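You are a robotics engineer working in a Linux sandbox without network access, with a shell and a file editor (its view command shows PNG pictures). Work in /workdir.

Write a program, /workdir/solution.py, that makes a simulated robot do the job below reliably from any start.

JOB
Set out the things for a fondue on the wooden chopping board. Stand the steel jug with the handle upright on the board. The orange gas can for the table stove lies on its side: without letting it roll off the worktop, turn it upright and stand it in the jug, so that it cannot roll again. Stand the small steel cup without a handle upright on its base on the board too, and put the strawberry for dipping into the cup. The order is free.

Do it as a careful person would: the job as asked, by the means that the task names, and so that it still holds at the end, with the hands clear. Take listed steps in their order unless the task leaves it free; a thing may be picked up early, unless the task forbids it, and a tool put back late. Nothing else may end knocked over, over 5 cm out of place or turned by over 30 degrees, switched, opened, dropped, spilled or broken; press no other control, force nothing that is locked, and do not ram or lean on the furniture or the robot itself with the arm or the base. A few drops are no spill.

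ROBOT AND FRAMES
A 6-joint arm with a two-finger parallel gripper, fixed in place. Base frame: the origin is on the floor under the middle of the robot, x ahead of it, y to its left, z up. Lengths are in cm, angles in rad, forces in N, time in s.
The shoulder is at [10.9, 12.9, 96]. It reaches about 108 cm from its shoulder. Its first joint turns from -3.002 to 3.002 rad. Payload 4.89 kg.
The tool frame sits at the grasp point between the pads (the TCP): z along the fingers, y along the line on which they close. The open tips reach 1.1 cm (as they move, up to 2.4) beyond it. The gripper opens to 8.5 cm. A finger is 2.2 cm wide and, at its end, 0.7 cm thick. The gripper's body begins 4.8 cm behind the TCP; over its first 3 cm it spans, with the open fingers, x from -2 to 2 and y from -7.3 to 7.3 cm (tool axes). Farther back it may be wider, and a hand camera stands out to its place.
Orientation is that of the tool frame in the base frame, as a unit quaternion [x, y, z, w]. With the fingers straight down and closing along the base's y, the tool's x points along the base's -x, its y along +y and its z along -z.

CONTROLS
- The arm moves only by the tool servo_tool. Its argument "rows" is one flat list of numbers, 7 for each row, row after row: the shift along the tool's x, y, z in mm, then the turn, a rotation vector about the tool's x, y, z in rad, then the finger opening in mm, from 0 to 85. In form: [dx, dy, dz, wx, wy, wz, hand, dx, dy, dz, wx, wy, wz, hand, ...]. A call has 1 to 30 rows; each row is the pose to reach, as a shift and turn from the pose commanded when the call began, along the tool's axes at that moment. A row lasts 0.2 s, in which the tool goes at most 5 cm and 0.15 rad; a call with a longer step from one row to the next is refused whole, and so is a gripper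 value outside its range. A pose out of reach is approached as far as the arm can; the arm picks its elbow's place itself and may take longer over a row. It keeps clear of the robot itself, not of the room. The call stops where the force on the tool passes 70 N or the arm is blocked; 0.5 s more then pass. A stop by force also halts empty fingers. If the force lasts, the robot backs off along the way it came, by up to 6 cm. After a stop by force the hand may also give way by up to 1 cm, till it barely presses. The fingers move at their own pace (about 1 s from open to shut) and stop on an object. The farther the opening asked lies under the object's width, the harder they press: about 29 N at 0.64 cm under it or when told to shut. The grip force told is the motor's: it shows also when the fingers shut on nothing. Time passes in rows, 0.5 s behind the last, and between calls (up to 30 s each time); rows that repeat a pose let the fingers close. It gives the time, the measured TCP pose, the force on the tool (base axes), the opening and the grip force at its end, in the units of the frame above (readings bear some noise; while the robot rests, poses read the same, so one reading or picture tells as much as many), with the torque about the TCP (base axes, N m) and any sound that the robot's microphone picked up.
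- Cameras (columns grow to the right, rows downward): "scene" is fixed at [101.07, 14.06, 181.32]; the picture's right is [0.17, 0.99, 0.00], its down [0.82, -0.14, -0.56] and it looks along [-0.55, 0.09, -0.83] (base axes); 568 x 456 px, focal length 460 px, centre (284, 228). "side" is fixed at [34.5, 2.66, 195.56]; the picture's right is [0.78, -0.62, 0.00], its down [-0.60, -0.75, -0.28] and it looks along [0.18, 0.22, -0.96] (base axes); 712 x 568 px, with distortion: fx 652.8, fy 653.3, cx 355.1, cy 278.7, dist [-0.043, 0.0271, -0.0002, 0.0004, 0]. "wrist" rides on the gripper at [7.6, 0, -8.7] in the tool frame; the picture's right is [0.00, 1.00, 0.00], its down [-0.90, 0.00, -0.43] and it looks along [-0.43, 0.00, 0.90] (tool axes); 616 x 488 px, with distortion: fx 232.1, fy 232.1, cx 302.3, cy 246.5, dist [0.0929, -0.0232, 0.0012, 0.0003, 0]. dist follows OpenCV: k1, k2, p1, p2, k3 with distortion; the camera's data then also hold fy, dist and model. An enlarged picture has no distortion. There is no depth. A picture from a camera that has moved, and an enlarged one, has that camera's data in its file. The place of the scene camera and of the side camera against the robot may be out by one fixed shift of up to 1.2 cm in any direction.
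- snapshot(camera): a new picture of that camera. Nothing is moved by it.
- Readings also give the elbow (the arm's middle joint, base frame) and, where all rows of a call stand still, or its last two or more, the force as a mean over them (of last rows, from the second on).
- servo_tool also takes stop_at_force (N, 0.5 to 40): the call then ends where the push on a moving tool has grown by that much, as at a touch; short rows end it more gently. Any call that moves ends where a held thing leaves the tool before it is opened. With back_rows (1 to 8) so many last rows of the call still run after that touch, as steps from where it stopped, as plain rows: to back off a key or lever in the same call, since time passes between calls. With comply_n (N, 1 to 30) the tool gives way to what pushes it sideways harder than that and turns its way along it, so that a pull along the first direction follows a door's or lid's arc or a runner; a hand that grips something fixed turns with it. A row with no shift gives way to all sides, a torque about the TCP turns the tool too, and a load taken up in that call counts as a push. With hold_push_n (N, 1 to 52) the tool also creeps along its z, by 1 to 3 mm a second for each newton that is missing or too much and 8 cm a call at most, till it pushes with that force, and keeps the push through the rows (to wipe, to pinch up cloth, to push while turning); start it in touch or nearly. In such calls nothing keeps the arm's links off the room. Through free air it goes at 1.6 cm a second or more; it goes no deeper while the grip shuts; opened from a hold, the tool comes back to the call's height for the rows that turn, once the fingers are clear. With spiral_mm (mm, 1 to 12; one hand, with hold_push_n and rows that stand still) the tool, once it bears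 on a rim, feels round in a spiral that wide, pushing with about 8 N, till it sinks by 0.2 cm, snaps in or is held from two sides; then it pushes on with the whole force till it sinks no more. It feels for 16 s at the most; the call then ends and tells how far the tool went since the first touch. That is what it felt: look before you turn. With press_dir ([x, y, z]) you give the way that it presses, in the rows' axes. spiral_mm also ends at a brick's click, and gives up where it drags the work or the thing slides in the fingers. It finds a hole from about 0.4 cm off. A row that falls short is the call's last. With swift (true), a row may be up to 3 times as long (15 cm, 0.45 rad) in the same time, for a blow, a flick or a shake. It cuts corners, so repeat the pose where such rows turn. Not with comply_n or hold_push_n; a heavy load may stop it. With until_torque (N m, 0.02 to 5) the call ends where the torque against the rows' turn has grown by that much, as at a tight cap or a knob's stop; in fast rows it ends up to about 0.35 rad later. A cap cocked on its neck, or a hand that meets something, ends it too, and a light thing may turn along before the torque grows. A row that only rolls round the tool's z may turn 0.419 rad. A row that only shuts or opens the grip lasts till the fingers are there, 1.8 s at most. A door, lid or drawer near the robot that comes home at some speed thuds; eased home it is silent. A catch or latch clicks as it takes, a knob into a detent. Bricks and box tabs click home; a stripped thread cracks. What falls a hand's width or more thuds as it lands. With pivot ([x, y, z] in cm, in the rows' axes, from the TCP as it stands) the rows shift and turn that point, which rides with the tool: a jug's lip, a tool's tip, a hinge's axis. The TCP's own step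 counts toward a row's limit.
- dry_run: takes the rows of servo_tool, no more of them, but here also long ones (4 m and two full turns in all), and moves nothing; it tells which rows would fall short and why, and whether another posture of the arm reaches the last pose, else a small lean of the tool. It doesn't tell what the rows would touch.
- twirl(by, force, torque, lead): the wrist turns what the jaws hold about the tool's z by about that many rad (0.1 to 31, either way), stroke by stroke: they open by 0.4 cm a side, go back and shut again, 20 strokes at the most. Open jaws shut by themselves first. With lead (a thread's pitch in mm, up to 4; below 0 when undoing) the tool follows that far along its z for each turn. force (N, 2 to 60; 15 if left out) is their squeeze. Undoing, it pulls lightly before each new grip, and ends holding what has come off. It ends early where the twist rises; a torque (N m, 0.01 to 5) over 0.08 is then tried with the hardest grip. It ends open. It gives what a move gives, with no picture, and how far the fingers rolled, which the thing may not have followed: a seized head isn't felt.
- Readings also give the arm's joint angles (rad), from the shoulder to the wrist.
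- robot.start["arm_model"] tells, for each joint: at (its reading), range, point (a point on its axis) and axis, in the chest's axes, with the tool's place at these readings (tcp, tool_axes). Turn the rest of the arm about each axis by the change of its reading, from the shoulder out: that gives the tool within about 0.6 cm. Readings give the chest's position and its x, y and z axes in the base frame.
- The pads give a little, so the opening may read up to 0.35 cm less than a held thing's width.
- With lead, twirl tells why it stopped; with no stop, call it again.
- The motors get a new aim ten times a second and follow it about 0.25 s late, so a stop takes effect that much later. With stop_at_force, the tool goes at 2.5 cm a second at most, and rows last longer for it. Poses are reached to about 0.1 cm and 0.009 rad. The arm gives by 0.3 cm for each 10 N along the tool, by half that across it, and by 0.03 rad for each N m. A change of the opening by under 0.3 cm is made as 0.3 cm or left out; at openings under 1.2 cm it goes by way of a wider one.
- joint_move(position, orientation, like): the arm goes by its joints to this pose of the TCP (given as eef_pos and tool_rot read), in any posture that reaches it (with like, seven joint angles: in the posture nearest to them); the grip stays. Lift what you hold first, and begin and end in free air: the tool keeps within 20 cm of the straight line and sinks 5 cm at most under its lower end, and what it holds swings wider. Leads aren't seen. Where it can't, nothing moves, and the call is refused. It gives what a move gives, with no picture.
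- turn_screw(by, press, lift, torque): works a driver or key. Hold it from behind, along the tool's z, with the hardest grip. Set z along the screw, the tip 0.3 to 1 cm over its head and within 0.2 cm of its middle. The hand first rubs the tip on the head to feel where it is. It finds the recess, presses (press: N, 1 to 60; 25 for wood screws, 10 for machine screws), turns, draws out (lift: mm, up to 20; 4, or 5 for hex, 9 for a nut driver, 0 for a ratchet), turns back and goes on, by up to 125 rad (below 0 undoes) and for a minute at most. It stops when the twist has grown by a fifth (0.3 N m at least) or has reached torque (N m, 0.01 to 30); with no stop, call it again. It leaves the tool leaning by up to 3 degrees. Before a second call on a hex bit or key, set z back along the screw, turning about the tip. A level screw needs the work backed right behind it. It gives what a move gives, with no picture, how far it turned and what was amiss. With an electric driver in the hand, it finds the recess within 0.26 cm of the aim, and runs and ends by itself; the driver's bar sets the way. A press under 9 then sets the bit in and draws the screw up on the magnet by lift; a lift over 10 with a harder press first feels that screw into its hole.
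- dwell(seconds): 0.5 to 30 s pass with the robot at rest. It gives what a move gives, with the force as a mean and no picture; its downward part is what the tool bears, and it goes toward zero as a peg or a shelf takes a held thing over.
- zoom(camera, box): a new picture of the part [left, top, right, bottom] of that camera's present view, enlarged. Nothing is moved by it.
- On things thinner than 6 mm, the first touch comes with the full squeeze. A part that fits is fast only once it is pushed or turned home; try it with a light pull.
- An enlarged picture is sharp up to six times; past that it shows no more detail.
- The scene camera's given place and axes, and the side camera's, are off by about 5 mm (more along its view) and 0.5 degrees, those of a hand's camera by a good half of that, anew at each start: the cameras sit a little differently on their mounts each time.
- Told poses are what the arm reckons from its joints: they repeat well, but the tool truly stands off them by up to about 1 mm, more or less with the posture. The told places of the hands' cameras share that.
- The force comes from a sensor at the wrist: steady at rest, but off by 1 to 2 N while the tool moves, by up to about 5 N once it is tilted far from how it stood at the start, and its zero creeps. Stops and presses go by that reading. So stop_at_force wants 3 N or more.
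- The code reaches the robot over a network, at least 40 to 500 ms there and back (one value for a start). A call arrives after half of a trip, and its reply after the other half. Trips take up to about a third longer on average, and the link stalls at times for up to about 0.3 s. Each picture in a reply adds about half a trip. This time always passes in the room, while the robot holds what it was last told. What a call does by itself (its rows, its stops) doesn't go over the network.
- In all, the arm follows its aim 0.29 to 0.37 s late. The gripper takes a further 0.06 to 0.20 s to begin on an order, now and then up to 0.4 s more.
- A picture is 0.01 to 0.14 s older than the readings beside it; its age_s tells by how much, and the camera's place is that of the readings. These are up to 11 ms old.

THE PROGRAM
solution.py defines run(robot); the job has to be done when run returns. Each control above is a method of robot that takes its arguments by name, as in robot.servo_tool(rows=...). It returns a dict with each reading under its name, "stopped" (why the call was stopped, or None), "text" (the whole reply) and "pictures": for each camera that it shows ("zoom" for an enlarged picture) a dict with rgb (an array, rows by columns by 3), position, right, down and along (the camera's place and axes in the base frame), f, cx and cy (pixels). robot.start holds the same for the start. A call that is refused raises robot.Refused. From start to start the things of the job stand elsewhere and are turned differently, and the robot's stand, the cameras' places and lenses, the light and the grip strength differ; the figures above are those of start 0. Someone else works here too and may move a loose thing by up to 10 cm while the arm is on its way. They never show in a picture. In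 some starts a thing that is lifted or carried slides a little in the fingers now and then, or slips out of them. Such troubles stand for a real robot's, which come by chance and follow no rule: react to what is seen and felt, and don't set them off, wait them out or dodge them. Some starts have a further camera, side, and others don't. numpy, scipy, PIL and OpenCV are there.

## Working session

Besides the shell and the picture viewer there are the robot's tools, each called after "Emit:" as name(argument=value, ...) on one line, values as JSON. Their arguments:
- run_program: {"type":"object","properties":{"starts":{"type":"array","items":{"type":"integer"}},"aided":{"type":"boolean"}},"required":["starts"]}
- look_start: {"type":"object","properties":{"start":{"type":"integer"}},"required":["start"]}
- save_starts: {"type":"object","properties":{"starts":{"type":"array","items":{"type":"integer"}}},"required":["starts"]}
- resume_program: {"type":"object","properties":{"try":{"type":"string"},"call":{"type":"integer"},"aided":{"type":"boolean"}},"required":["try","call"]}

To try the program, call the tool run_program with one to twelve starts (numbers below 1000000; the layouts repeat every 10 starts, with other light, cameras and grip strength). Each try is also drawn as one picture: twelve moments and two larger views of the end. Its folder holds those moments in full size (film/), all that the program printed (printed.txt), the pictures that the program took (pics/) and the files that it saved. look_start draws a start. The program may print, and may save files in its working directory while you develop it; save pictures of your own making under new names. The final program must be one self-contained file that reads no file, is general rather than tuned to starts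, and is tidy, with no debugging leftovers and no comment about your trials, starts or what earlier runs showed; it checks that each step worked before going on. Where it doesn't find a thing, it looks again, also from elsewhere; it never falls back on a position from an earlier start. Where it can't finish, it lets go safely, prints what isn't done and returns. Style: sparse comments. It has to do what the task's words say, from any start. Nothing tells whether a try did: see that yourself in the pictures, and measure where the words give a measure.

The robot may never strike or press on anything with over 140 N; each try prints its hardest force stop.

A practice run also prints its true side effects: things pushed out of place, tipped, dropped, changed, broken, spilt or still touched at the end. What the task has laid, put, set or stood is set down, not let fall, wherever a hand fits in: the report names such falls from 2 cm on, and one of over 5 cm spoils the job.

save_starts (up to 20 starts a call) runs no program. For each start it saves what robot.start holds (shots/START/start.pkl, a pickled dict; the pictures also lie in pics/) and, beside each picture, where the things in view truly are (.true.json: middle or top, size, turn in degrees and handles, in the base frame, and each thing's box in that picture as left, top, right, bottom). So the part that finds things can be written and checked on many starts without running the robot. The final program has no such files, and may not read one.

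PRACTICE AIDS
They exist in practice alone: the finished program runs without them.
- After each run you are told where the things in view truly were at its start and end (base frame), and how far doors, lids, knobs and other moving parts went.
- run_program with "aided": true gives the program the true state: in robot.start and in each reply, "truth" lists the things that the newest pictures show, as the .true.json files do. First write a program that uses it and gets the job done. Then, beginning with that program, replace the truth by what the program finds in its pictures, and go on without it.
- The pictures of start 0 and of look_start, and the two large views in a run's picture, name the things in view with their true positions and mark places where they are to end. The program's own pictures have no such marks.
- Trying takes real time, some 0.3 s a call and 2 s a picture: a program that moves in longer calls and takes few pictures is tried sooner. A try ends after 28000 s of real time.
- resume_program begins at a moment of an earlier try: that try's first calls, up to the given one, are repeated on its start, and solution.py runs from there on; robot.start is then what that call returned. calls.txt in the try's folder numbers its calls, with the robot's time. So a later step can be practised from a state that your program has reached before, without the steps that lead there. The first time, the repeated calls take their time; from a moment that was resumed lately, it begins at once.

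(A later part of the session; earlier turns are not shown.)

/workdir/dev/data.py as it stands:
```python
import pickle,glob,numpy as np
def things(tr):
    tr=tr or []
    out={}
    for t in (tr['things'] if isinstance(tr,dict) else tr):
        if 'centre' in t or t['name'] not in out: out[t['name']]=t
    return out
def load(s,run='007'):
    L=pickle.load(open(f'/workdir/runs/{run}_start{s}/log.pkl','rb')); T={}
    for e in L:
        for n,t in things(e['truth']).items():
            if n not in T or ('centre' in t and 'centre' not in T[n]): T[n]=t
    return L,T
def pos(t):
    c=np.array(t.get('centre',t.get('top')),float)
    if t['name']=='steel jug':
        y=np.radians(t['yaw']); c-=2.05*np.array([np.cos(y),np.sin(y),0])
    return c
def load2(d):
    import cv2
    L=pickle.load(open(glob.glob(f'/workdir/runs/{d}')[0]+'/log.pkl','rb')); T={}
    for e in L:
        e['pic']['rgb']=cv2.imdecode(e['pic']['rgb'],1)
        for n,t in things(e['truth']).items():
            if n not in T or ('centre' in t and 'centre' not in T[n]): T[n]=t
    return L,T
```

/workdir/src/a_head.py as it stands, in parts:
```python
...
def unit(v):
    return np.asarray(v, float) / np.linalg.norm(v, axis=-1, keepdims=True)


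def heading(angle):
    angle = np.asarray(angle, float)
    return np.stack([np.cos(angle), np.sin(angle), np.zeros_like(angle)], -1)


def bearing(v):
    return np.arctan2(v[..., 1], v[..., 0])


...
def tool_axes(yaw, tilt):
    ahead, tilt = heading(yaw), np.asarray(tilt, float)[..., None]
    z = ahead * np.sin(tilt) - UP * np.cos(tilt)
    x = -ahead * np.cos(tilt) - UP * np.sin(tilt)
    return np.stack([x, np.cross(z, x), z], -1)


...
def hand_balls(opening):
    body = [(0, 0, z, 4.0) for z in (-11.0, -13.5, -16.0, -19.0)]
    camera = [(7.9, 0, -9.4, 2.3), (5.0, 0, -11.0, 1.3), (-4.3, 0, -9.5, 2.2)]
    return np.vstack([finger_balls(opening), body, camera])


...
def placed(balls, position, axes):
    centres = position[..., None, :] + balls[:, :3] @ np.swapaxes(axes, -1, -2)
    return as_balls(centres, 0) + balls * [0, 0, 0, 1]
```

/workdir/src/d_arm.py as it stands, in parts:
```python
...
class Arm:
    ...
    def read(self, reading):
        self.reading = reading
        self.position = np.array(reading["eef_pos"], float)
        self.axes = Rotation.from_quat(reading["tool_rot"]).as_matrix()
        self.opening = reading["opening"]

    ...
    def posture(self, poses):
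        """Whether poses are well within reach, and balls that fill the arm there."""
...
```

```bash
cd /workdir; cat src/d_arm.py; cat dev/wrap.py dev/build.sh dev/show.sh
```

```text
# ---------------------------------------------------------------- the arm

class Arm:
    def __init__(self, robot):
        self.robot = robot
        self.read(robot.start)
        self.grip = OPEN
        self.mount = np.zeros(6)
        model = robot.start["arm_model"]
        points, axes = np.array(model["point"], float), np.array(model["axis"], float)
        self.base = points[0] + robot.start["chest position"]
        self.upper, self.fore = (np.linalg.norm(np.cross(points[b] - points[a], axes[1])) for a, b in ((1, 3), (3, 4)))
        self.offset = (points[5] - points[0]) @ axes[1]
        self.link = (points[6] - points[5]) @ unit(np.cross(axes[6], axes[1]))
        self.hand = (np.array(model["tcp"]) - points[5]) @ axes[6]

    def read(self, reading):
        self.reading = reading
        self.position = np.array(reading["eef_pos"], float)
        self.axes = Rotation.from_quat(reading["tool_rot"]).as_matrix()
        self.opening = reading["opening"]

    @property
    def pose(self):
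        yaw = bearing(self.axes[:, 1]) - np.pi / 2
        return self.posed(self.position, yaw, np.arctan2(self.axes[:, 2] @ heading(yaw), -self.axes[2, 2]))

    def azimuth(self, point):
        return bearing(point[:3] - self.base)

    def posed(self, position, yaw, tilt=0.0):
        """A pose whose yaw is counted so that no move winds the wrist through its stop."""
        neutral = self.azimuth(position) - np.arcsin(min(self.offset / apart(position, self.base), 1))
        return np.array([*position, neutral + wrap(yaw - neutral), tilt])

    def posture(self, poses):
        """Whether poses are well within reach, and balls that fill the arm there."""
        axes = tool_axes(poses[:, 3], poses[:, 4])
        wrist = poses[:, :3] - self.hand * axes[..., 2] - self.base
        radius = np.hypot(wrist[:, 0], wrist[:, 1])
        side = heading(bearing(wrist) - np.arcsin(np.minimum(self.offset / radius, 1)) + np.pi / 2)
        link = np.cross(axes[..., 2], side)
        end = wrist - self.link * unit(link) - self.offset * side
        span = np.linalg.norm(end, axis=1, keepdims=True)
        roll = np.arctan2((side * axes[..., 0]).sum(1), (side * axes[..., 1]).sum(1))
        able = ((span[:, 0] > 24) & (span[:, 0] < self.upper + self.fore - 1.3) & (radius > self.offset + 8)
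                & (np.linalg.norm(link, axis=1) > 0.4) & (np.abs(roll) < 2.7))
        along = (span ** 2 + self.upper ** 2 - self.fore ** 2) / (2 * span)
        elbow = (along * end + np.sqrt(np.maximum(self.upper ** 2 - along ** 2, 0)) * np.cross(end, side)) / span
        centres = [wrist, wrist + 4 * axes[..., 2], end + self.offset * side, end + self.offset * side / 2]
        centres += [elbow + (end - elbow) * k for k in np.linspace(0, 1, 6)]
        centres += [elbow * k + self.offset * side for k in (0.6, 0.8, 1.0)]
        return able, as_balls(self.base + np.stack(centres, 1), 5.5)

    def raised(self, pose, height):
        """The pose lifted towards a height, as far as the arm reaches."""
        ladder = np.array([shifted(pose, UP * rise) for rise in np.linspace(0, max(height - pose[2], 0), 20)])
        return ladder[max(int(np.cumprod(self.posture(ladder)[0]).sum()) - 1, 0)]

    def servo(self, poses, **options):
        turned = Rotation.from_matrix(self.axes.T @ tool_axes(poses[:, 3], poses[:, 4])).as_rotvec()
        rows = np.column_stack([(poses[:, :3] - self.position) @ self.axes * 10, turned, [self.grip * 10] * len(poses)])
        self.read(self.robot.servo_tool(rows=np.vstack([rows, rows[-1]]).ravel().tolist(), **options))
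        return self.reading["stopped"]

    def move(self, *poses, step=4.0, touch=None):
        """Goes through the poses. Gives "touch" or "slip" if that ended the move early."""
        options = {} if touch is None else {"stop_at_force": touch}
        path = spaced([self.pose, *poses], step)
        parts = [path[first:first + 24] for first in range(0, len(path), 24)]
        for part in parts + [path[-1:]]:
            if part is not parts[0] and len(part) == 1 and self.is_at(part[0], 0.04):
                continue
            if np.linalg.norm(part[0, :3] - self.position) > 4.8 or np.abs(part[0] - self.pose)[3:].max() > 0.14:
                break
            stopped = self.servo(part, **options)
            if stopped and "held thing" in stopped:
                return "slip"
            if stopped and touch is not None:
                return "touch"
            if stopped:
                raise Setback(stopped)
        if not self.is_at(path[-1], 0.5):
            raise Setback("the arm fell short of a pose")
        return None

    def is_at(self, pose, slack):
        error = self.pose - pose
        return np.linalg.norm(error[:3]) < slack and np.abs(error[3:]).max() < 0.004 + slack / 10

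    def set_grip(self, opening, rows=2):
        self.grip = opening
        self.read(self.robot.servo_tool(rows=[0, 0, 0, 0, 0, 0, float(opening) * 10] * rows))

    def squeeze(self):
        forces = [self.robot.dwell(seconds=0.5)["gripper_force"] for _ in range(3)]
        return np.mean(forces + [self.reading["gripper_force"]])

    def look(self, hidden=None):
        """A picture from the hand. `hidden` are balls in the tool frame that block its view."""
        balls = finger_balls(self.opening) if hidden is None else hidden
        picture = self.robot.snapshot(camera="wrist")["pictures"]["wrist"]
        return View(picture, placed(balls, self.position, self.axes)).remount(self.mount)

    def look_closely(self, view, point, half):
        column, row = view.project(point)
        reach = half * view.focal[0] / np.linalg.norm(point - view.eye)
        box = np.clip([column - reach, row - reach, column + reach, row + reach], 0, view.rgb.shape[1::-1] * 2)
        picture = self.robot.zoom(camera="wrist", box=[int(v) for v in box])["pictures"]["zoom"]
        return View(picture).remount(self.mount)


# ======== development harness
import pickle as _pk, time as _tm, traceback as _tb
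_LOG = open('log.txt', 'w'); _PICS = []; _STATE = {}
def say(*a):
    print(*[np.round(x, 2).tolist() if isinstance(x, (np.ndarray, float, np.floating)) else x for x in a], file=_LOG); _LOG.flush()
class _Robot:
    def __init__(s, r): s.r = r; s.start = r.start; s.Refused = r.Refused; s.n = 0; s.t0 = _tm.time(); s.last = r.start
    def __getattr__(s, k):
        def call(**kw):
            s.n += 1
            if s.n > 2500 or _tm.time() - s.t0 > 3000: raise RuntimeError('watchdog')
            o = getattr(s.r, k)(**kw)
            if 'eef_pos' in o and k != 'dwell' and not o.get('pictures'):
                say('  #%d' % s.n, k, len(kw.get('rows', [])) // 7, kw.get('stop_at_force', ''), 't', o['time'], o['eef_pos'], 'op', o['opening'], o['gripper_force'], 'F', o.get('mean force', o['wrist_force']), (o['stopped'] or '')[:40], o.get('sound', '') or ('SOUND ' + o['text'][-120:] if 'thud' in o['text'] else ''))
            if o.get('pictures'):
                a = _STATE['job'].arm
                _PICS.append(dict(n=s.n, pic=list(o['pictures'].values())[0], truth=o.get('truth'), p=a.position, R=a.axes, open=a.opening, mount=a.mount.copy(), load=_STATE['job'].load and _STATE['job'].load.name))
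                say('  #%d' % s.n, k, 'pic', len(_PICS) - 1)
            return o
        return call
def _trace(cls, name, show=lambda s, r: r):
    f = getattr(cls, name)
    def g(s, *a, **k):
        say('>', name, *[x for x in a if isinstance(x, (str, float, int, np.ndarray))])
        try: r = f(s, *a, **k)
        except Setback as e:
            say('<', name, 'SETBACK', e); raise
        say('<', name, show(s, r)); return r
    setattr(cls, name, g)
np.set_printoptions(precision=2, suppress=True, linewidth=250)
_fit = fit
def fit(*a, **k):
    r = _fit(*a, **k); say('     fit', a[4], r[0], r[1]); return r
for _n in ('travel', 'home_in', 'take', 'holds', 'lower', 'let_go', 'recover', 'can_in_hand', 'gauge_berry', 'pinch', 'way_into_jug'): _trace(Job, _n)
_trace(Job, 'take_stock', lambda s, r: (s.scene.things, np.array(s.scene.clutter)[-5:, :2].round(1).tolist()))
_trace(Job, 'sight', lambda s, r: (r, s.scene.things))
_trace(Job, 'calibrate', lambda s, r: (s.scene.board, s.arm.mount[:3], np.degrees(s.arm.mount[3:])))
_init = Job.__init__
def _i(s, r): _STATE['job'] = s; _init(s, r)
Job.__init__ = _i
_run = run
def run(robot):
    try: _run(_Robot(robot))
    finally:
        for e in _PICS: e['pic'] = dict(e['pic'], rgb=cv2.imencode('.png', e['pic']['rgb'])[1])
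        _pk.dump(_PICS, open('log.pkl', 'wb'))
#!/bin/bash
cd /workdir; if [ "$1" = final ]; then cat src/*.py > solution.py; else cat src/*.py dev/wrap.py $1 > solution.py; fi; python3 -m py_compile solution.py; wc -l solution.py
#!/bin/bash
# compact log
grep -v "^< travel None\|^> take_stock\|^> sight\|^> holds" /workdir/runs/$1/log.txt | sed -e 's/Vessel(shape=Shape([^)]*), //g; s/np.float64//g; s/array//g; s/\([0-9]\.[0-9][0-9]\)[0-9]*/\1/g; s/servo_tool/sv/; s/  */ /g' | cut -c1-${2:-220}
```

```bash
cd /workdir; cat src/e_job.py
```

```text
# ---------------------------------------------------------------- the job

@dataclass
class Grasp:
    pose: np.ndarray
    opening: float
    width: float
    depth: float  # how far back along `way` the fingers are level with the thing's top
    way: np.ndarray

    def hover(self, gap):
        return shifted(self.pose, self.way * (self.depth + gap))


@dataclass
class Load:
    name: str
    thing: object  # as it was when taken
    grasp: Grasp
    balls: np.ndarray  # in the tool frame
    way_out: list


class Job:
    STEPS = {"jug": "the jug is not on the board", "can": "the gas can is not standing in the jug",
             "cup": "the cup is not on the board", "berry": "the strawberry is not in the cup"}

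    def __init__(self, robot):
        self.robot = robot
        self.arm = Arm(robot)
        self.scene = None
        self.load = None

    # ---- planning

    def cheapest(self, options, opening, skip=()):
        """Of options (cost, poses, result), the result whose path is in reach, roomy and cheap."""
        carried = hand_balls(opening) if self.load is None else np.vstack([hand_balls(opening), self.load.balls])
        lowest, choice = np.inf, None
        for cost, poses, result in sorted(options, key=lambda option: option[0]):
            if cost >= lowest:
                break
            path = np.vstack([poses[0], spaced(poses, 2.0, 0.2)])
            able, links = self.arm.posture(path)
            if not able[1:].all():
                continue
            balls = placed(carried, path[:, :3], tool_axes(path[:, 3], path[:, 4]))
            gaps = self.scene.gaps(np.concatenate([balls, links], 1), skip)
            cost += 3 * (np.maximum(1 - gaps / MARGIN, 0) ** 2).sum() + 20 * max(0.6 - gaps[1:].min(), 0)
            if cost < lowest and gaps[1:].min() > min(0.1, gaps[0] - 0.1):
                lowest, choice = cost, result
        if choice is None:
            raise Setback("no clear way for the hand")
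        return choice

    def route(self, goal):
        start = self.arm.pose
        sideways = heading(bearing(goal - start) + np.pi / 2)
        detours = (0, -8, 8, -16, 16) if apart(start, goal) > 6 else (0,)
        options = []
        for height in np.arange(min(start[2], goal[2]), max(start[2], self.scene.worktop + 44) + 1, 1.5):
            first, last = self.arm.raised(start, height), self.arm.raised(goal, height)
            for detour in detours:
                via = self.arm.raised(shifted((first + last) / 2, detour * sideways), height)
                poses = np.array([start, first, via, last, goal])
                length = np.linalg.norm(np.diff(poses[:, :3], axis=0), axis=1).sum()
                options.append((0.05 * length + (0.02 if self.load is None else 0.25) * via[2], poses, poses[1:]))
        return self.cheapest(options, self.arm.opening)

    def travel(self, goal):
        for _ in range(4):
            slipped = self.arm.move(*self.route(goal), step=4.0 if self.load is None else 2.5)
            if self.load is not None:
                self.check_hold()
            if not slipped:
                return
        raise Setback("the load keeps slipping")

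    def turn_cost(self, pose):
        return 0.4 * abs(pose[3] - self.arm.azimuth(pose)) + 0.4 * abs(pose[3] - self.arm.pose[3])

    # ---- looking

    def overview(self, azimuth, radius, height, tilt=0.0):
        """A picture from high above everything."""
        goal = self.arm.posed(at_height(self.arm.base + radius * heading(azimuth), height - 12), azimuth, tilt)
        goal = self.arm.raised(goal, height)
        if self.scene is None:
            self.arm.move(self.arm.raised(self.arm.pose, height), goal)
        else:
            self.travel(goal)
        return self.arm.look()

    def set_up(self):
        """Finds the board and all else, then calibrates the hand camera over the board."""
        arm, pictures = self.arm, self.robot.start["pictures"]
        area, height = Map(arm.base, 90, 1.5), arm.base[2] - 3
        scores, _ = area.bars([View(pictures["scene"]), View(pictures["wrist"])], height, "wood",
                              BOARD_LENGTH / 2, BOARD_WIDTH / 2, 18)
        _, rough = area.peak(scores, height)
        for swing in (0, -0.5, 0.5, -1.0, -1.5):
            view = self.overview(arm.azimuth(rough) + swing, 50, height + 42)
            board = find_board([view], at_height(view.eye, height))
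            if board is not None:
                break
        else:
            raise Setback("the board was not found")
        self.scene = Scene(board)
        views = self.survey()
        self.calibrate(views)
        self.take_stock(views)

    def calibrate(self, views):
        arm, board = self.arm, self.scene.board
        yaw = arm.azimuth(board.centre)
        self.travel(arm.posed(board.centre + 8 * UP - 7 * heading(yaw), yaw))
        fingers = arm.look(np.zeros((0, 4)))

        def outline(p, view):
            if view is fingers:
                points, across, used = finger_outline(arm.position, arm.axes, view.eye)
            else:
                points, across, used = Board(p[:3], p[3]).outline(view.eye)
            return view.as_seen(points, p[4:]), across, used

        spread = [2, 2, 2, 0.1, 0.8, 0.8, 0.8, 0.01, 0.01, 0.01]
        p, support = fit(outline, [*board.centre, board.angle, *np.zeros(6)], spread, views + [fingers], "warmth",
                         (1.0, 0.7, 0.4, 0.25))
        if support < 0.6:
            raise Setback("the hand camera could not be calibrated")
        self.scene.board, arm.mount = Board(p[:3], p[3]), p[4:]
        for view in views:
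            view.remount(arm.mount)

    def survey(self):
        """Pictures of the worktop from the board round to straight ahead, and wider if need be."""
        board = self.scene.board
        side = self.arm.azimuth(board.centre)
        fan = np.linspace(side, side - np.copysign(max(abs(side), 0.8), side), 3) + np.copysign(0.1, side)
        height, views = board.centre[2] + 42, []
        for stops in ([(a, 46, 0) for a in fan] + [(a, 68, 0.25) for a in fan[::-1]],
                      [(a, 56, 0.1) for a in np.linspace(2 * fan[0] - fan[1], 2 * fan[2] - fan[1], 6)]):
            views += [self.overview(azimuth, radius, height, tilt) for azimuth, radius, tilt in stops]
            self.take_stock(views)
            if None not in self.scene.things.values():
                break
        return views

    def take_stock(self, views):
        middle = np.mean([view.eye for view in views], 0)
        middle += 12 * heading(self.arm.azimuth(middle))
        self.scene.find_clutter(views, middle, 60)
        for name in self.scene.things:
            self.note(name, self.scene.find(name, views, middle, 60), views)

    def note(self, name, thing, views):
        self.scene.things[name] = thing
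        if name == "jug" and thing is not None:
            thing.handle = self.scene.find_handle(thing, views)

    def sight(self, name, view=None):
        """Finds a thing afresh from where the hand is. Gives how far it lies from where it was."""
        known, view = self.scene.things[name], view or self.arm.look()
        found = self.scene.find(name, [view], known.centre, 13)
        if found is None:
            return None
        self.note(name, found, [view])
        return float(np.linalg.norm(found.centre - known.centre))

    def confirm(self, name):
        moved = self.sight(name)
        if moved is None:
            raise Setback(f"the {name} is out of sight")
        return moved

    def is_done(self, name):
        things = self.scene.things
        thing = things[name]
        if thing is None:
            return False
        if name in ("jug", "cup"):
            return self.scene.board.inset(thing.foot) > thing.shape.rim + 0.5
        holder = things["jug" if name == "can" else "cup"]
        return holder is not None and apart(thing.centre, holder.foot) < holder.shape.rim - 1

    # ---- taking and leaving

    def home_in(self, name, grasps):
        """Sinks over a thing, looking and correcting, until the open fingers are around it."""
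        gap = HIGH_HOVER
        for _ in range(10):
            options = [(cost + self.turn_cost(grasp.pose), [grasp.hover(5.0), grasp.pose], grasp)
                       for cost, grasp in grasps(self.scene.things[name])]
            grasp = self.choose_grasp(name, options)
            if gap == LOW_HOVER and self.arm.is_at(grasp.hover(gap), 0.3):
                self.arm.set_grip(grasp.opening)
                self.arm.move(grasp.hover(gap))
                blocked = self.arm.move(grasp.pose, step=0.5, touch=5)
                if not blocked and (self.sight(name) or 0) < 0.6:
                    return grasp
                self.arm.move(grasp.hover(gap))
            else:
                hover = grasp.hover(gap)
                self.travel(hover if grasp.way[2] < 0.9 else self.arm.raised(grasp.hover(LOW_HOVER), hover[2]))
            gap = LOW_HOVER if self.confirm(name) < 2 else HIGH_HOVER
        raise Setback(f"the fingers did not get around the {name}")

    def choose_grasp(self, name, options):
        for opening in sorted({grasp.opening for _, _, grasp in options}, reverse=True):
            try:
                return self.cheapest([option for option in options if option[2].opening == opening], opening, [name])
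            except Setback:
                continue
        raise Setback(f"no room to grasp the {name}")

    def take(self, name, grasp):
        arm, thing = self.arm, self.scene.things[name]
        balls = thing.balls()
        balls[:, :3] = (balls[:, :3] - arm.position) @ arm.axes
        self.load, self.scene.things[name] = Load(name, thing, grasp, balls, [grasp.pose]), None
        self.check_hold()
        start, top = arm.pose, arm.raised(arm.pose, arm.position[2] + 5)[2]
        options = []
        for aside in (0, -1.5, 1.5, -2.5, 2.5):
            clear = shifted(start, aside * arm.axes[:, 1] + 2.6 * UP)
            way = [clear, shifted(clear, UP * max(top - clear[2], 0))]
            options.append((0.3 * abs(aside), [start, *way], way))
        self.load.way_out += self.cheapest(options, arm.opening)
        arm.move(*self.load.way_out[1:], step=1.0)
        self.check_hold()

    def holds(self):
        if self.load.name == "berry":
            view, centre = self.arm.look(), self.arm.position + self.arm.axes @ self.load.balls[0, :3]
            return view.share("red", centre) + view.share("green", centre) > 0.55
        return abs(self.arm.opening - self.load.grasp.width) < 0.4

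    def check_hold(self):
        if not self.holds():
            raise Setback(f"the {self.load.name} is not in the fingers")

    def lower(self, pose, early):
        """Lowers the load until it rests, which has to be at most `early` above the pose."""
        for _ in range(3):
            outcome = self.arm.move(shifted(pose, -0.9 * UP), step=0.25, touch=4.5)
            self.check_hold()
            if outcome == "touch" and self.arm.position[2] < pose[2] + 0.4:
                return
        if outcome != "touch" or self.arm.position[2] > pose[2] + early:
            raise Setback(f"the {self.load.name} did not come to rest where it should")

    def let_go(self, way):
        grasp = self.load.grasp
        self.arm.set_grip(grasp.opening)
        self.load = None
        self.arm.move(shifted(self.arm.pose, way * (grasp.depth + LOW_HOVER)), step=1.0)

    def recover(self):
        """Puts back what is still held, and frees the hand."""
        arm, load = self.arm, self.load
        if load is not None and self.holds():
            self.travel(load.way_out[-1])
            arm.move(*load.way_out[-2::-1], step=0.3, touch=4.5)
            self.let_go(load.grasp.way)
        elif load is not None and arm.is_at(load.grasp.pose, 1.0):
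            self.let_go(load.grasp.way)
        self.load = None
        arm.move(arm.raised(arm.pose, self.scene.worktop + 24), step=0.5, touch=8)
        arm.set_grip(OPEN)

    # ---- the jug and the cup

    def vessel_grasps(self, vessel):
        top = at_height(vessel.foot, vessel.top)
        for side in turns(24):
            if vessel.shape is CUP:
                pose = self.arm.posed(top - 0.8 * UP, side)
                yield 0.0, Grasp(pose, OPEN, 2 * CUP.rim - 0.2, 0.8 + fingertip(OPEN), UP)
            off_balance = 0.0 if vessel.handle is None else abs(wrap(side - vessel.handle - np.pi))
            for quarter, tilt in product((-np.pi / 2, np.pi / 2), (0.0, 0.25, 0.5)):
                pose = self.arm.posed(top + (vessel.shape.rim - 0.07) * heading(side) - 0.8 * UP, side + quarter, tilt)
                yield 1.5 * off_balance + 6 * tilt, Grasp(pose, 3.2, 0.65, 3.5, UP)

    def spots(self, name):
        """Places on the board, by how far each is from the best: the jug's on the can's side."""
        board, things = self.scene.board, self.scene.things
        along, across = heading(board.angle), heading(board.angle + np.pi / 2)
        other = things["can" if name == "jug" else "jug"]
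        side = 1 if other is None or (other.centre - board.centre) @ along > 0 else -1
        best = board.centre + side * along * (7 if name == "jug" else -10)
        spots = [best + a * along + b * across for a, b in product(range(-24, 25, 3), (-6, -3, 0, 3, 6))]
        return [(apart(spot, best), spot) for spot in spots if board.inset(spot) > 8.5]

    def place_vessel(self, name):
        arm = self.arm
        grasp = self.home_in(name, self.vessel_grasps)
        arm.set_grip(0)
        self.take(name, grasp)
        vessel = self.load.thing
        options = []
        for (distance, spot), turn in product(self.spots(name), np.arange(-3, 4) * 0.5):
            offset = Rotation.from_rotvec(turn * UP).apply(grasp.pose[:3] - vessel.foot)
            pose = arm.posed(spot + offset, grasp.pose[3] + turn, grasp.pose[4])
            options.append((0.3 * distance + self.turn_cost(pose), [shifted(pose, 8 * UP), shifted(pose, 2.5 * UP)],
                            (pose, spot)))
        pose, spot = self.cheapest(options, grasp.opening)
        self.travel(shifted(pose, 2.5 * UP))
        self.lower(pose, 2.5)
        self.let_go(UP)
        self.scene.things[name] = replace(vessel, foot=spot)
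        arm.move(shifted(arm.pose, HIGH_HOVER * UP))
        self.confirm(name)

    # ---- the gas can

    def can_grasps(self, can):
        yaws = turns(24) if can.standing else [bearing(can.axis)]
        for yaw, lean, opening, rise in product(yaws, (0.35, 0.5, 0.62, 0.75), (OPEN, 7.7), (0.0, 0.5)):
            tilt = (np.pi / 2 if can.standing else np.arcsin(can.axis[2])) - lean
            pose = self.arm.posed(can.base + CAN_GRIP * can.axis + rise * UP, yaw, tilt)
            way = -tool_axes(yaw, tilt)[:, 2] if can.standing else UP
            yield 4 * abs(lean - 0.55) + 4 * rise, Grasp(pose, opening, 2 * CAN_RADIUS, 5.5, way)

    def can_in_hand(self, view, believed):
        """The can in the tool frame, as the picture shows it."""
        position, axes = self.arm.position, self.arm.axes

        def held(p):
            axis = np.array([-np.sin(p[0]), p[3], -np.cos(p[0])])
            return Can(p[1] * np.array([axis[2], 0, -axis[0]]) + [0, p[2], 0] - CAN_GRIP * axis, unit(axis))

        def outline(p, view):
            can = held(p)
            points, across, used = Can(position + axes @ can.base, axes @ can.axis).outline(view.eye)
            return points, across, used & (np.arange(len(used)) % 30 < 19) & (np.arange(len(used)) < 60)

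        tilt = np.arctan2(-believed.axis[0], -believed.axis[2])
        fits = [fit(outline, [tilt + lean, 0, 0, 0], [0.3, 1.0, 0.2, 0.02], [view], "redness", (0.8, 0.4, 0.2), 0.1)
                for lean in (0, -0.2, 0.2, -0.4, 0.4, 0.6)]
        p, support = max(fits, key=lambda pair: pair[1])
        if support < 0.5:
            raise Setback("the can does not sit in the fingers as it should")
        return held(p)

    def upright(self, held, foot, yaw):
        """The pose at which the held can stands on `foot`."""
        tilt = np.arctan2(-held.axis[0], -held.axis[2])
        return self.arm.posed(foot - tool_axes(yaw, tilt) @ held.base, yaw, tilt)

    def way_into_jug(self, held):
        jug, options = self.scene.things["jug"], []
        for yaw in self.arm.pose[3] + turns(24):
            pose = self.upright(held, jug.foot + VESSEL_FLOOR * UP, yaw)
            back = shifted(pose, -tool_axes(*pose[3:])[:, 2] * 7)
            options.append((abs(pose[3] - self.arm.pose[3]), [shifted(pose, 14 * UP), pose, back], pose))
        load, self.load = self.load, None
        try:
            return self.cheapest(options, OPEN, ["jug"])
        finally:
            self.load = load

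    def place_can(self):
        arm = self.arm
        grasp = self.home_in("can", self.can_grasps)
        arm.set_grip(0)
        can = self.scene.things["can"]
        held = Can((can.base - arm.position) @ arm.axes, can.axis @ arm.axes)
        self.take("can", grasp)

        def look():
            hidden = np.vstack([finger_balls(arm.opening), as_balls(held.core(), CAN_RADIUS + 0.5)])
            view = arm.look(hidden)
            bare = View(view.picture).remount(arm.mount)
            return view, self.can_in_hand(bare, held)

        for back, aside in ((6, 6), (6, 6), (6, -6), (15, 7), (15, -7)):
            inside = self.way_into_jug(held)
            aside *= np.sign((arm.position - inside[:3]) @ heading(inside[3] + np.pi / 2)) if aside == 6 else 1
            self.travel(shifted(inside, 14.2 * UP - back * heading(inside[3]) + aside * heading(inside[3] + np.pi / 2)))
            view, held = look()
            self.load.balls = held.balls()
            moved = self.sight("jug", view)
            if moved is not None and moved < 1.5:
                break
        else:
            raise Setback("the jug is out of sight")
        for _ in range(3):
            inside = self.way_into_jug(held)
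            self.travel(shifted(inside, 14.2 * UP))
            before, held = held, look()[1]
            if np.linalg.norm(held.base - before.base) < 0.4:
                break
        self.lower(inside, 2.2)
        self.let_go(-arm.axes[:, 2])
        self.scene.things["can"] = Can(self.scene.things["jug"].foot + VESSEL_FLOOR * UP, UP)

    # ---- the strawberry

    def berry_grasps(self, berry):
        leaves = 0.0 if berry.leaves is None else berry.leaves
        for turn, opening, tilt in product(turns(24), (4.6, 3.7), (0.0, 0.3)):
            askew = 0.0 if berry.leaves is None else abs(np.sin(turn))
            fingers = tool_axes(leaves + turn, tilt)[:, 2]
            pose = self.arm.posed(berry.centre - fingers * (fingertip(2.8) - 0.55), leaves + turn, tilt)
            yield 12 * askew ** 2 + 10 * tilt, Grasp(pose, opening, 2 * BERRY_RADIUS, 2.0, UP)

    def gauge_berry(self):
        """The strawberry's reach to either side along the closing line, from the TCP."""
        arm, berry = self.arm, self.scene.things["berry"]
        view = arm.look_closely(arm.look(), berry.centre, 4.5)
        red, _ = berry_pixels(view, berry.centre)
        if len(red) < 100:
            raise Setback("the berry is out of sight")
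        rays = view.rays(red) @ arm.axes
        eye = (view.eye - arm.position) @ arm.axes
        distance = np.linalg.norm(((berry.centre - view.eye) @ arm.axes)[[0, 2]])
        return np.percentile(eye[1] + distance * rays[:, 1] / np.hypot(rays[:, 0], rays[:, 2]), [0.05, 99.95])

    def pinch(self, width):
        """Closes in steps too fine to bruise, each from a wider opening, until the pads touch."""
        for opening in np.arange(width + 0.15, width - 0.3, -0.015):
            self.arm.set_grip(opening + 0.35, 1)
            self.arm.set_grip(opening)
            if self.arm.squeeze() > 0.3:
                return
        self.arm.set_grip(width + 1.2)
        raise Setback("the fingers did not touch the berry")

    def place_berry(self):
        arm = self.arm
        grasp = self.home_in("berry", self.berry_grasps)
        left, right = self.gauge_berry()
        arm.move(shifted(arm.pose, arm.axes[:, 1] * (left + right) / 2))
        self.pinch(right - left)
        self.take("berry", grasp)
        width = arm.grip

        def over_cup(gap, yaw):
            cup = self.scene.things["cup"]
            return arm.posed(at_height(cup.foot, cup.top + fingertip(width) + gap), yaw)

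        options = [(self.turn_cost(over_cup(0, yaw)), [over_cup(5, yaw), over_cup(-CUP_DIP, yaw)], yaw)
                   for yaw in arm.pose[3] + turns(24)]
        yaw = self.cheapest(options, width, ["cup"])
        gap = 4.5
        for _ in range(6):
            self.travel(over_cup(gap, yaw))
            moved = self.confirm("cup")
            if gap < 4.5 and moved < 0.1:
                break
            gap = 2.0 if moved < 2 else 4.5
        arm.move(over_cup(gap, yaw))
        arm.move(over_cup(-CUP_DIP, yaw), step=0.3, touch=3)
        if arm.position[2] > over_cup(-CUP_DIP + 0.8, yaw)[2]:
            arm.move(over_cup(gap, yaw), step=1.0)
            raise Setback("the fingers did not get into the cup")
        arm.set_grip(width + 0.32, 4)
        arm.set_grip(width)
        arm.move(over_cup(4.5, yaw), step=1.0)
        if self.holds():
            raise Setback("the berry stayed in the fingers")
        self.load = None
        self.scene.things["berry"] = Berry(self.scene.things["cup"].foot + (VESSEL_FLOOR + BERRY_RADIUS) * UP)

    # ---- all of it

    def left_to_do(self):
        return [name for name in self.STEPS if self.scene is None or not self.is_done(name)]

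    def carry_out(self):
        self.set_up()
        steps = {"jug": lambda: self.place_vessel("jug"), "can": self.place_can,
                 "cup": lambda: self.place_vessel("cup"), "berry": self.place_berry}
        needs = {"can": "jug", "berry": "cup"}
        tries = dict.fromkeys(steps, 0)
        for _ in range(24):
            left = self.left_to_do()
            ready = [name for name in left if self.scene.things[name] is not None and needs.get(name) not in left
                     and tries[name] < 6]
            if not ready:
                self.survey()
                if self.left_to_do() == left:
                    return
                continue
            name = min(ready, key=lambda name: tries[name] // 2)
            tries[name] += 1
            try:
                steps[name]()
            except Setback as setback:
                print(f"Trying again: {setback}.")
                self.recover()
                self.survey()


def run(robot):
    job = Job(robot)
    try:
        job.carry_out()
    except (Setback, robot.Refused) as trouble:
        print(f"Stopping: {trouble}.")
    for name in job.left_to_do():
        print(f"Not done: {Job.STEPS[name]}.")
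```

```bash
cd /workdir; cat dev/t1.py | head -40; ls dev; cat > dev/t10.py <<'E'
import pickle,numpy as np
D=pickle.load(open('runs/014_start0/dry.pkl','rb'))
print(D[0][-1].keys())
for r,z,t,ry,g,text,d in D:
    if 'every row' not in text: print(r,z,t,round(np.degrees(ry)) if abs(ry)<7 else ry,text[:200])
E
python3 dev/t10.py; diff <(cat src/*.py dev/wrap.py) solution.py
```

```text
import sys,time; sys.path.insert(0,'/workdir/dev')
from data import *; from sheet import sheet
import glob,os
exec(''.join(open(f).read() for f in sorted(glob.glob('/workdir/src/*.py'))))
def V(e,mount=None,block=True):
    v=View(e['pic'],placed(finger_balls(e['open']),e['p'],e['R']) if block else None)
    return v if mount is None else v.remount(mount)
def draw(v,pts,im=None,col=(0,255,0),k=2):
    if im is None: im=cv2.resize(v.rgb[...,::-1],None,fx=k,fy=k,interpolation=cv2.INTER_CUBIC)
    for p in v.project(pts): cv2.circle(im,(int(round((p[0]+.5)*k-.5)),int(round((p[1]+.5)*k-.5))),1,col,-1)
    return im
np.set_printoptions(precision=2,suppress=True,linewidth=200)
base.py
build.sh
data.py
e1.py
e2.py
e3.py
e4.py
m2.pkl
m3.pkl
mount.pkl
rect.py
sheet.py
show.sh
t1.py
t2.py
t3.py
t4.py
t5.py
t6.py
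t7.py
t8.py
wrap.py
x1.py
x2.py
dict_keys(['stopped', 'every row is in reach', 'truth', 'pictures'])
38 107 0.9 -75 would fall short: row 3, 4 (row 3: the arm would meet the robot's body; short by 5.2 cm and 0.262 rad; another posture of the arm reaches the last pose)
38 107 0.9 -60 would fall short: row 3, 4 (row 3: the arm would meet the robot's body; short by 6.0 cm and 0.297 rad; no clear posture reaches the last pose from here; it does with the tool turned by [-0.157, 0.035,
38 107 0.9 -45 would fall short: row 3, 4 (row 3: the arm would meet the robot's body; short by 5.2 cm and 0.262 rad; no clear posture reaches the last pose from here; it does with the tool turned by [-0.157, 0.0, -
38 107 0.9 -30 would fall short: row 3, 4 (row 3: the arm would meet the robot's body; short by 2.3 cm and 0.122 rad; no clear posture reaches the last pose from here; it does with the tool turned by [0.052, 0.209, 
38 107 0.9 135 would fall short: row 1, 2, 3, 4 (row 1: joint 6 at its end (1 is at the shoulder); short by 3.5 cm and 0.401 rad; another posture of the arm reaches the last pose)
38 107 0.9 150 would fall short: row 1, 2, 3, 4 (row 1: joint 6 at its end (1 is at the shoulder); short by 1.8 cm and 0.192 rad; another posture of the arm reaches the last pose)
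38 107 1.1 -75 would fall short: row 3, 4 (row 3: the arm would meet the robot's body; short by 6.4 cm and 0.384 rad; no clear posture reaches the last pose from here; it does with the tool turned by [-0.105, 0.052,
38 107 1.1 -60 would fall short: row 2, 3, 4 (row 2: the arm would meet the robot's body; short by 1.0 cm and 0.052 rad; no clear posture reaches the last pose from here; it does with the tool turned by [-0.035, 0.1
38 107 1.1 -45 would fall short: row 2, 3, 4 (row 2: the arm would meet the robot's body; short by 0.4 cm and 0.017 rad; another posture of the arm reaches the last pose)
38 107 1.1 -30 would fall short: row 3, 4 (row 3: the arm would meet the robot's body; short by 4.1 cm and 0.244 rad; no clear posture reaches the last pose from here; it does with the tool turned by [-0.122, -0.035
38 107 1.1 0 would fall short: row 4 (row 4: the arm would meet the robot's body; short by 0.4 cm and 0.017 rad; no clear posture reaches the last pose from here; it does with the tool turned by [-0.192, 0.07, -0.
38 107 1.1 135 would fall short: row 1, 2, 3, 4 (row 1: joint 6 at its end (1 is at the shoulder); short by 3.5 cm and 0.401 rad; another posture of the arm reaches the last pose)
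38 107 1.1 150 would fall short: row 1, 2, 3, 4 (row 1: joint 6 at its end (1 is at the shoulder); short by 1.8 cm and 0.192 rad; another posture of the arm reaches the last pose)
38 107 1.25 -75 would fall short: row 2, 3, 4 (row 2: the arm would meet the robot's body; short by 0.9 cm and 0.052 rad; no clear posture reaches the last pose from here; it does with the tool turned by [-0.07, 0.03
38 107 1.25 -60 would fall short: row 2, 3, 4 (row 2: the arm would meet the robot's body; short by 1.5 cm and 0.105 rad; no clear posture reaches the last pose from here; it does with the tool turned by [0.07, 0.262
38 107 1.25 -45 would fall short: row 2, 3, 4 (row 2: the arm would meet the robot's body; short by 1.0 cm and 0.07 rad; another posture of the arm reaches the last pose)
38 107 1.25 -30 would fall short: row 3, 4 (row 3: the arm would meet the robot's body; short by 5.0 cm and 0.349 rad; another posture of the arm reaches the last pose)
38 107 1.25 -15 would fall short: row 4 (row 4: the arm would meet the robot's body; short by 1.6 cm and 0.105 rad; another posture of the arm reaches the last pose)
38 107 1.25 0 would fall short: row 4 (row 4: the arm would meet the robot's body; short by 1.9 cm and 0.122 rad; another posture of the arm reaches the last pose)
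38 107 1.25 135 would fall short: row 1, 2, 3, 4 (row 1: joint 6 at its end (1 is at the shoulder); short by 3.5 cm and 0.401 rad; another posture of the arm reaches the last pose)
38 107 1.25 150 would fall short: row 1, 2, 3, 4 (row 1: joint 6 at its end (1 is at the shoulder); short by 1.8 cm and 0.192 rad; another posture of the arm reaches the last pose)
50 107 0.9 135 would fall short: row 1, 2, 3, 4 (row 1: joint 6 at its end (1 is at the shoulder); short by 5.4 cm and 0.506 rad; another posture of the arm reaches the last pose)
50 107 0.9 150 would fall short: row 1, 2, 3, 4 (row 1: joint 6 at its end (1 is at the shoulder); short by 3.3 cm and 0.262 rad; another posture of the arm reaches the last pose)
50 107 1.1 -75 would fall short: row 4 (row 4: the arm would meet the robot's body; short by 1.6 cm and 0.105 rad; no clear posture reaches the last pose from here; it does with the tool turned by [-0.105, 0.052, -0
50 107 1.1 135 would fall short: row 1, 2, 3, 4 (row 1: joint 6 at its end (1 is at the shoulder); short by 5.4 cm and 0.506 rad; another posture of the arm reaches the last pose)
50 107 1.1 150 would fall short: row 1, 2, 3, 4 (row 1: joint 6 at its end (1 is at the shoulder); short by 3.3 cm and 0.262 rad; another posture of the arm reaches the last pose)
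50 107 1.25 -75 would fall short: row 4 (row 4: the arm would meet the robot's body; short by 3.6 cm and 0.244 rad; no clear posture reaches the last pose from here; it does with the tool turned by [-0.07, 0.035, -0.
50 107 1.25 -60 would fall short: row 4 (row 4: the arm would meet the robot's body; short by 1.9 cm and 0.122 rad; no clear posture reaches the last pose from here; it does with the tool turned by [0.07, 0.262, 0.0]
50 107 1.25 135 would fall short: row 1, 2, 3, 4 (row 1: joint 6 at its end (1 is at the shoulder); short by 5.4 cm and 0.506 rad; another posture of the arm reaches the last pose)
50 107 1.25 150 would fall short: row 1, 2, 3, 4 (row 1: joint 6 at its end (1 is at the shoulder); short by 3.3 cm and 0.262 rad; another posture of the arm reaches the last pose)
50 121 0.9 135 would fall short: row 1, 2, 3, 4 (row 1: joint 6 at its end (1 is at the shoulder); short by 5.4 cm and 0.506 rad; another posture of the arm reaches the last pose)
50 121 0.9 150 would fall short: row 1, 2, 3, 4 (row 1: joint 6 at its end (1 is at the shoulder); short by 3.3 cm and 0.262 rad; another posture of the arm reaches the last pose)
50 121 1.1 -75 would fall short: row 4 (row 4: the arm would meet the robot's body; short by 0.3 cm and 0.087 rad; no clear posture reaches the last pose from here; it does with the tool turned by [-0.105, 0.052, -0
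50 121 1.1 135 would fall short: row 1, 2, 3, 4 (row 1: joint 6 at its end (1 is at the shoulder); short by 5.4 cm and 0.506 rad; another posture of the arm reaches the last pose)
50 121 1.1 150 would fall short: row 1, 2, 3, 4 (row 1: joint 6 at its end (1 is at the shoulder); short by 3.3 cm and 0.262 rad; another posture of the arm reaches the last pose)
50 121 1.25 -75 would fall short: row 4 (row 4: the arm would meet the robot's body; short by 0.8 cm and 0.227 rad; no clear posture reaches the last pose from here; it does with the tool turned by [-0.07, 0.035, -0.
50 121 1.25 -60 would fall short: row 4 (row 4: the arm would meet the robot's body; short by 0.5 cm and 0.14 rad; no clear posture reaches the last pose from here; it does with the tool turned by [0.07, 0.262, 0.0] 
50 121 1.25 135 would fall short: row 1, 2, 3, 4 (row 1: joint 6 at its end (1 is at the shoulder); short by 5.4 cm and 0.506 rad; another posture of the arm reaches the last pose)
50 121 1.25 150 would fall short: row 1, 2, 3, 4 (row 1: joint 6 at its end (1 is at the shoulder); short by 3.3 cm and 0.262 rad; another posture of the arm reaches the last pose)
1325a1326,1339
> def run(robot):
>     a=Arm(robot); out=[]
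>     for r,z in ((38,107),(50,107),(50,121)):
>       for tl in (0.9,1.1,1.25):
>         for rel in np.radians(np.arange(-150,151,15)):
>             az=0.8; goal=a.posed(at_height(a.base+r*heading(az),z),az+rel,tl)
>             mid=goal.copy(); mid[4]=0; mid[2]=125
>             P=np.vstack([mid]+[mid+(goal-mid)*k for k in (.33,.67,1)])
>             turned=Rotation.from_matrix(a.axes.T@tool_axes(P[:,3],P[:,4])).as_rotvec()
>             rows=np.column_stack([(P[:,:3]-a.position)@a.axes*10,turned,[85]*len(P)])
>             try: o=robot.dry_run(rows=rows.ravel().tolist()); t=o['text']
>             except robot.Refused as e: o={}; t='REF '+str(e)
>             out.append((r,z,tl,rel,goal,t,{k:v for k,v in o.items() if k!='text'}))
>     _pk.dump(out,open('dry.pkl','wb'))
```

```bash
cd /workdir; cat > dev/t10.py <<'E'
exec(open('dev/t1.py').read())
import pickle
D=pickle.load(open('runs/014_start0/dry.pkl','rb'))
st=pickle.load(open('shots/0/start.pkl','rb'))
class R: start=st
a=Arm(R)
print(a.upper,a.fore,a.offset,a.link,a.hand,a.base)
print(st['arm_model'])
rows=[]
for r,z,t,ry,g,text,d in D:
    if 'joint' in text: continue
    poses=g[None]
    axes=tool_axes(poses[:,3],poses[:,4])
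    wrist=poses[:,:3]-a.hand*axes[...,2]-a.base
    radius=np.hypot(wrist[:,0],wrist[:,1])
    side=heading(bearing(wrist)-np.arcsin(np.minimum(a.offset/radius,1))+np.pi/2)
    link=np.cross(axes[...,2],side); end=wrist-a.link*unit(link)-a.offset*side
    span=np.linalg.norm(end,axis=1,keepdims=True)
    along=(span**2+a.upper**2-a.fore**2)/(2*span)
    elbow=(along*end+np.sqrt(np.maximum(a.upper**2-along**2,0))*np.cross(end,side))/span
    hb=placed(hand_balls(8.5),poses[:,:3],axes)[0]
    fore=a.base+elbow+(end-elbow)*np.linspace(0,1,40)[:,None]
    dist=(np.linalg.norm(hb[:,None,:3]-fore[None],axis=-1)-hb[:,3:]).min(1)
    rows.append((dist.min(),'every row' in text,r,z,t,round(np.degrees(ry)),float(axes[0,:,2]@side[0]),float(span),radius[0],int(dist.argmin())-len(hb),a.posture(poses)[0][0],float(unit(link)[0]@unit(end-elbow)[0])))
for r in sorted(rows)[:50]: print(np.round(r,2))
print([np.round(r,2) for r in sorted(rows)[50:] if not r[1]])
E
python3 dev/t10.py 2>&1 | tail -70
```

```text
/workdir/dev/t10.py:24: DeprecationWarning: Conversion of an array with ndim > 0 to a scalar is deprecated, and will error in future. Ensure you extract a single element from your array before performing this operation. (Deprecated NumPy 1.25.)
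  rows.append((dist.min(),'every row' in text,r,z,t,round(np.degrees(ry)),float(axes[0,:,2]@side[0]),float(span),radius[0],int(dist.argmin())-len(hb),a.posture(poses)[0][0],float(unit(link)[0]@unit(end-elbow)[0])))
42.49633755938392 39.19471405322509 13.399528 9.99550096728965 24.20236 [ 6.  0. 96.]
{'at': [-0.36425, -0.36739, 0.0, 1.48231, 1.11701, 1.57097, -0.36512], 'range': [[-2.96706, 2.96706], [-1.65806, 1.95477], [0.0, 0.0], [0.03491, 2.86234], [-1.15192, 4.76475], [-2.96706, 2.96706], [-3.05433, 3.05433]], 'point': [[6.0, 0.0, 0.0], [10.92, 12.89, 0.0], [10.92, 12.89, 0.0], [-8.01, 6.09, 39.66], [24.87, -6.45, 56.92], [29.4, 5.42, 56.92], [38.76, 1.85, 46.95]], 'axis': [[0.0, 0.0, 1.0], [0.3562, 0.9344, 0.0], [0.0, 0.0, 0.0], [0.3562, 0.9344, 0.0], [-0.3562, -0.9344, 0.0], [-0.9344, 0.3562, -0.0022], [0.002, -0.001, -1.0]], 'slides': [False, False, False, False, False, False, False], 'tcp': [38.79, 1.84, 32.74], 'tool_axes': [[-1.0, -0.0009, -0.002], [-0.0009, 1.0, -0.001], [0.002, -0.001, -1.0]]}
[  4.86   0.    50.   121.     1.25 -75.    -0.95  48.53  49.33 -13.     0.     0.87]
[  4.86   0.    50.   107.     1.25 -75.    -0.95  41.17  49.33 -13.     0.     0.62]
[  5.39   0.    38.   107.     1.25 -75.    -0.95  32.36  38.98 -13.     0.     0.78]
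[  5.74   1.    38.   107.     1.25 -90.    -0.92  41.99  44.4   -1.     0.     0.99]
[  5.78   0.    38.   107.     1.25 -60.    -0.91  25.79  33.15 -13.     1.    -0.04]
[  5.99   1.    50.   121.     1.25 -90.    -0.93  58.26  55.02  -1.     0.     0.93]
[  5.99   1.    50.   107.     1.25 -90.    -0.93  50.41  55.02  -1.     0.     1.  ]
[   6.09    1.     50.    107.      1.25 -105.     -0.87   58.57   60.18   -1.      1.      0.86]
[   6.09    1.     50.    121.      1.25 -105.     -0.87   66.06   60.18   -1.      1.      0.64]
[  6.33   0.    50.   107.     1.25 -60.    -0.89  36.2   43.35 -13.     1.    -0.12]
[  6.33   0.    50.   121.     1.25 -60.    -0.89  42.71  43.35 -13.     1.     0.3 ]
[   6.35    1.     38.    107.      1.25 -105.     -0.85   49.15   49.23   -1.      1.      0.87]
[  6.39   0.    50.   107.     1.1  -75.    -0.89  42.43  49.06 -13.     1.     0.7 ]
[  6.39   0.    50.   121.     1.1  -75.    -0.89  50.57  49.06 -13.     1.     0.92]
[   6.63    1.     50.    121.      1.25 -135.     -0.64   75.38   68.2    -1.      0.      0.25]
[  6.67   0.    38.   107.     1.1  -60.    -0.84  27.35  33.01 -13.     1.     0.29]
[   6.72    1.     50.    121.      1.25 -120.     -0.77   71.46   64.62   -1.      0.      0.41]
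[  6.73   0.    38.   107.     1.1  -75.    -0.89  33.61  38.54 -13.     1.     0.8 ]
[   6.76    1.     50.    121.      1.25 -150.     -0.5    78.13   70.83   -1.      0.      0.11]
[  6.93   1.    38.   107.     1.1  -90.    -0.87  41.27  43.69  -1.     1.     1.  ]
[   6.93    1.     50.    107.      1.1  -105.     -0.82   57.16   59.36   -1.      1.      0.95]
[   6.93    1.     50.    121.      1.1  -105.     -0.82   65.17   59.36   -1.      1.      0.79]
[  7.     1.    50.   121.     1.1  -60.    -0.82  44.82  43.44 -13.     1.     0.57]
[  7.     1.    50.   107.     1.1  -60.    -0.82  36.96  43.44 -13.     1.     0.19]
[   7.07    1.     38.    107.      1.1  -105.     -0.81   47.9    48.31   -1.      1.      0.95]
[  7.14   1.    50.   107.     1.1  -90.    -0.88  49.91  54.45  -1.     1.     0.99]
[  7.14   1.    50.   121.     1.1  -90.    -0.88  58.19  54.45  -1.     1.     0.98]
[   7.84    1.     50.    107.      1.25 -120.     -0.77   64.38   64.62   -1.      0.      0.7 ]
[   7.88    1.     50.    121.      1.1  -120.     -0.73   70.5    63.59   -1.      1.      0.58]
[   8.1     1.     50.    121.      1.1  -135.     -0.61   74.44   67.01   -1.      0.      0.41]
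[   8.18    1.     38.    107.      1.25 -120.     -0.75   54.25   53.33   -1.      0.      0.76]
[   8.28    1.     50.    121.      1.1  -150.     -0.47   77.21   69.52   -1.      0.      0.27]
[   8.35    1.     50.    107.      1.1  -120.     -0.73   62.85   63.59   -1.      1.      0.82]
[   8.45    1.     50.    121.      0.9  -105.     -0.74   64.49   57.88   -1.      1.      0.89]
[   8.45    1.     50.    107.      0.9  -105.     -0.74   55.88   57.88   -1.      1.      0.99]
[   8.49    1.     38.    107.      0.9  -105.     -0.73   46.7    46.65   -1.      1.      0.99]
[   8.53    1.     38.    107.      1.1  -120.     -0.72   52.96   52.24   -1.      1.      0.86]
[  8.68   1.    38.   107.     0.9  -90.    -0.78  41.23  42.47  -1.     1.     0.98]
[  8.69   1.    50.   107.     0.9  -75.    -0.77  44.16  48.67 -13.     1.     0.78]
[  8.69   1.    50.   121.     0.9  -75.    -0.77  53.12  48.67 -13.     1.     0.95]
[  8.81   1.    50.   121.     0.9  -90.    -0.78  58.88  53.47  -1.     1.     0.99]
[  8.81   1.    50.   107.     0.9  -90.    -0.78  50.04  53.47  -1.     1.     0.97]
[  8.82   0.    38.   107.     0.9  -60.    -0.72  30.15  32.91 -13.     1.     0.56]
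[  8.84   0.    38.   107.     0.9  -75.    -0.78  35.4   37.82 -13.     1.     0.83]
[  8.94   1.    50.   121.     0.9  -60.    -0.71  48.18  43.72 -13.     1.     0.78]
[  8.94   1.    50.   107.     0.9  -60.    -0.71  39.12  43.72 -13.     1.     0.48]
[   9.04    1.     50.    107.      1.25 -135.     -0.64   68.62   68.2    -1.      0.      0.57]
[  9.08   0.    38.   107.     1.25 -45.    -0.75  21.27  27.15 -13.     0.    -0.46]
[   9.28    1.     50.    121.      0.9  -120.     -0.66   69.21   61.7    -1.      1.      0.74]
[   9.32    1.     50.    107.      0.9  -120.     -0.66   60.88   61.7    -1.      1.      0.93]
[array([  9.69,   0.  ,  38.  , 107.  ,   1.1 , -45.  ,  -0.68,  22.65,  27.39, -13.  ,   0.  ,  -0.1 ]), array([ 11.  ,   0.  ,  38.  , 107.  ,   0.9 , -45.  ,  -0.55,  25.88,  28.01,  -5.  ,   1.  ,   0.31]), array([ 11.8 ,   0.  ,  38.  , 107.  ,   1.25, -30.  ,  -0.38,  16.22,  21.44,  -4.  ,   0.  ,  -0.58]), array([ 12.13,   0.  ,  38.  , 107.  ,   1.1 , -30.  ,  -0.33,  18.4 ,  22.13,  -4.  ,   0.  ,  -0.22]), array([ 12.46,   0.  ,  38.  , 107.  ,   0.9 , -30.  ,  -0.26,  22.5 ,  23.57,  -4.  ,   0.  ,   0.22]), array([ 14.57,   0.  ,  38.  , 107.  ,   1.25, -15.  ,   0.28,  11.56,  16.9 ,  -4.  ,   0.  ,  -0.45]), array([ 16.2 ,   0.  ,  38.  , 107.  ,   1.1 ,   0.  ,   0.73,  14.76,  16.43,  -4.  ,   0.  ,   0.46]), array([ 16.6 ,   0.  ,  38.  , 107.  ,   1.25,   0.  ,   0.85,  10.61,  15.03,  -4.  ,   0.  ,   0.35])]
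```

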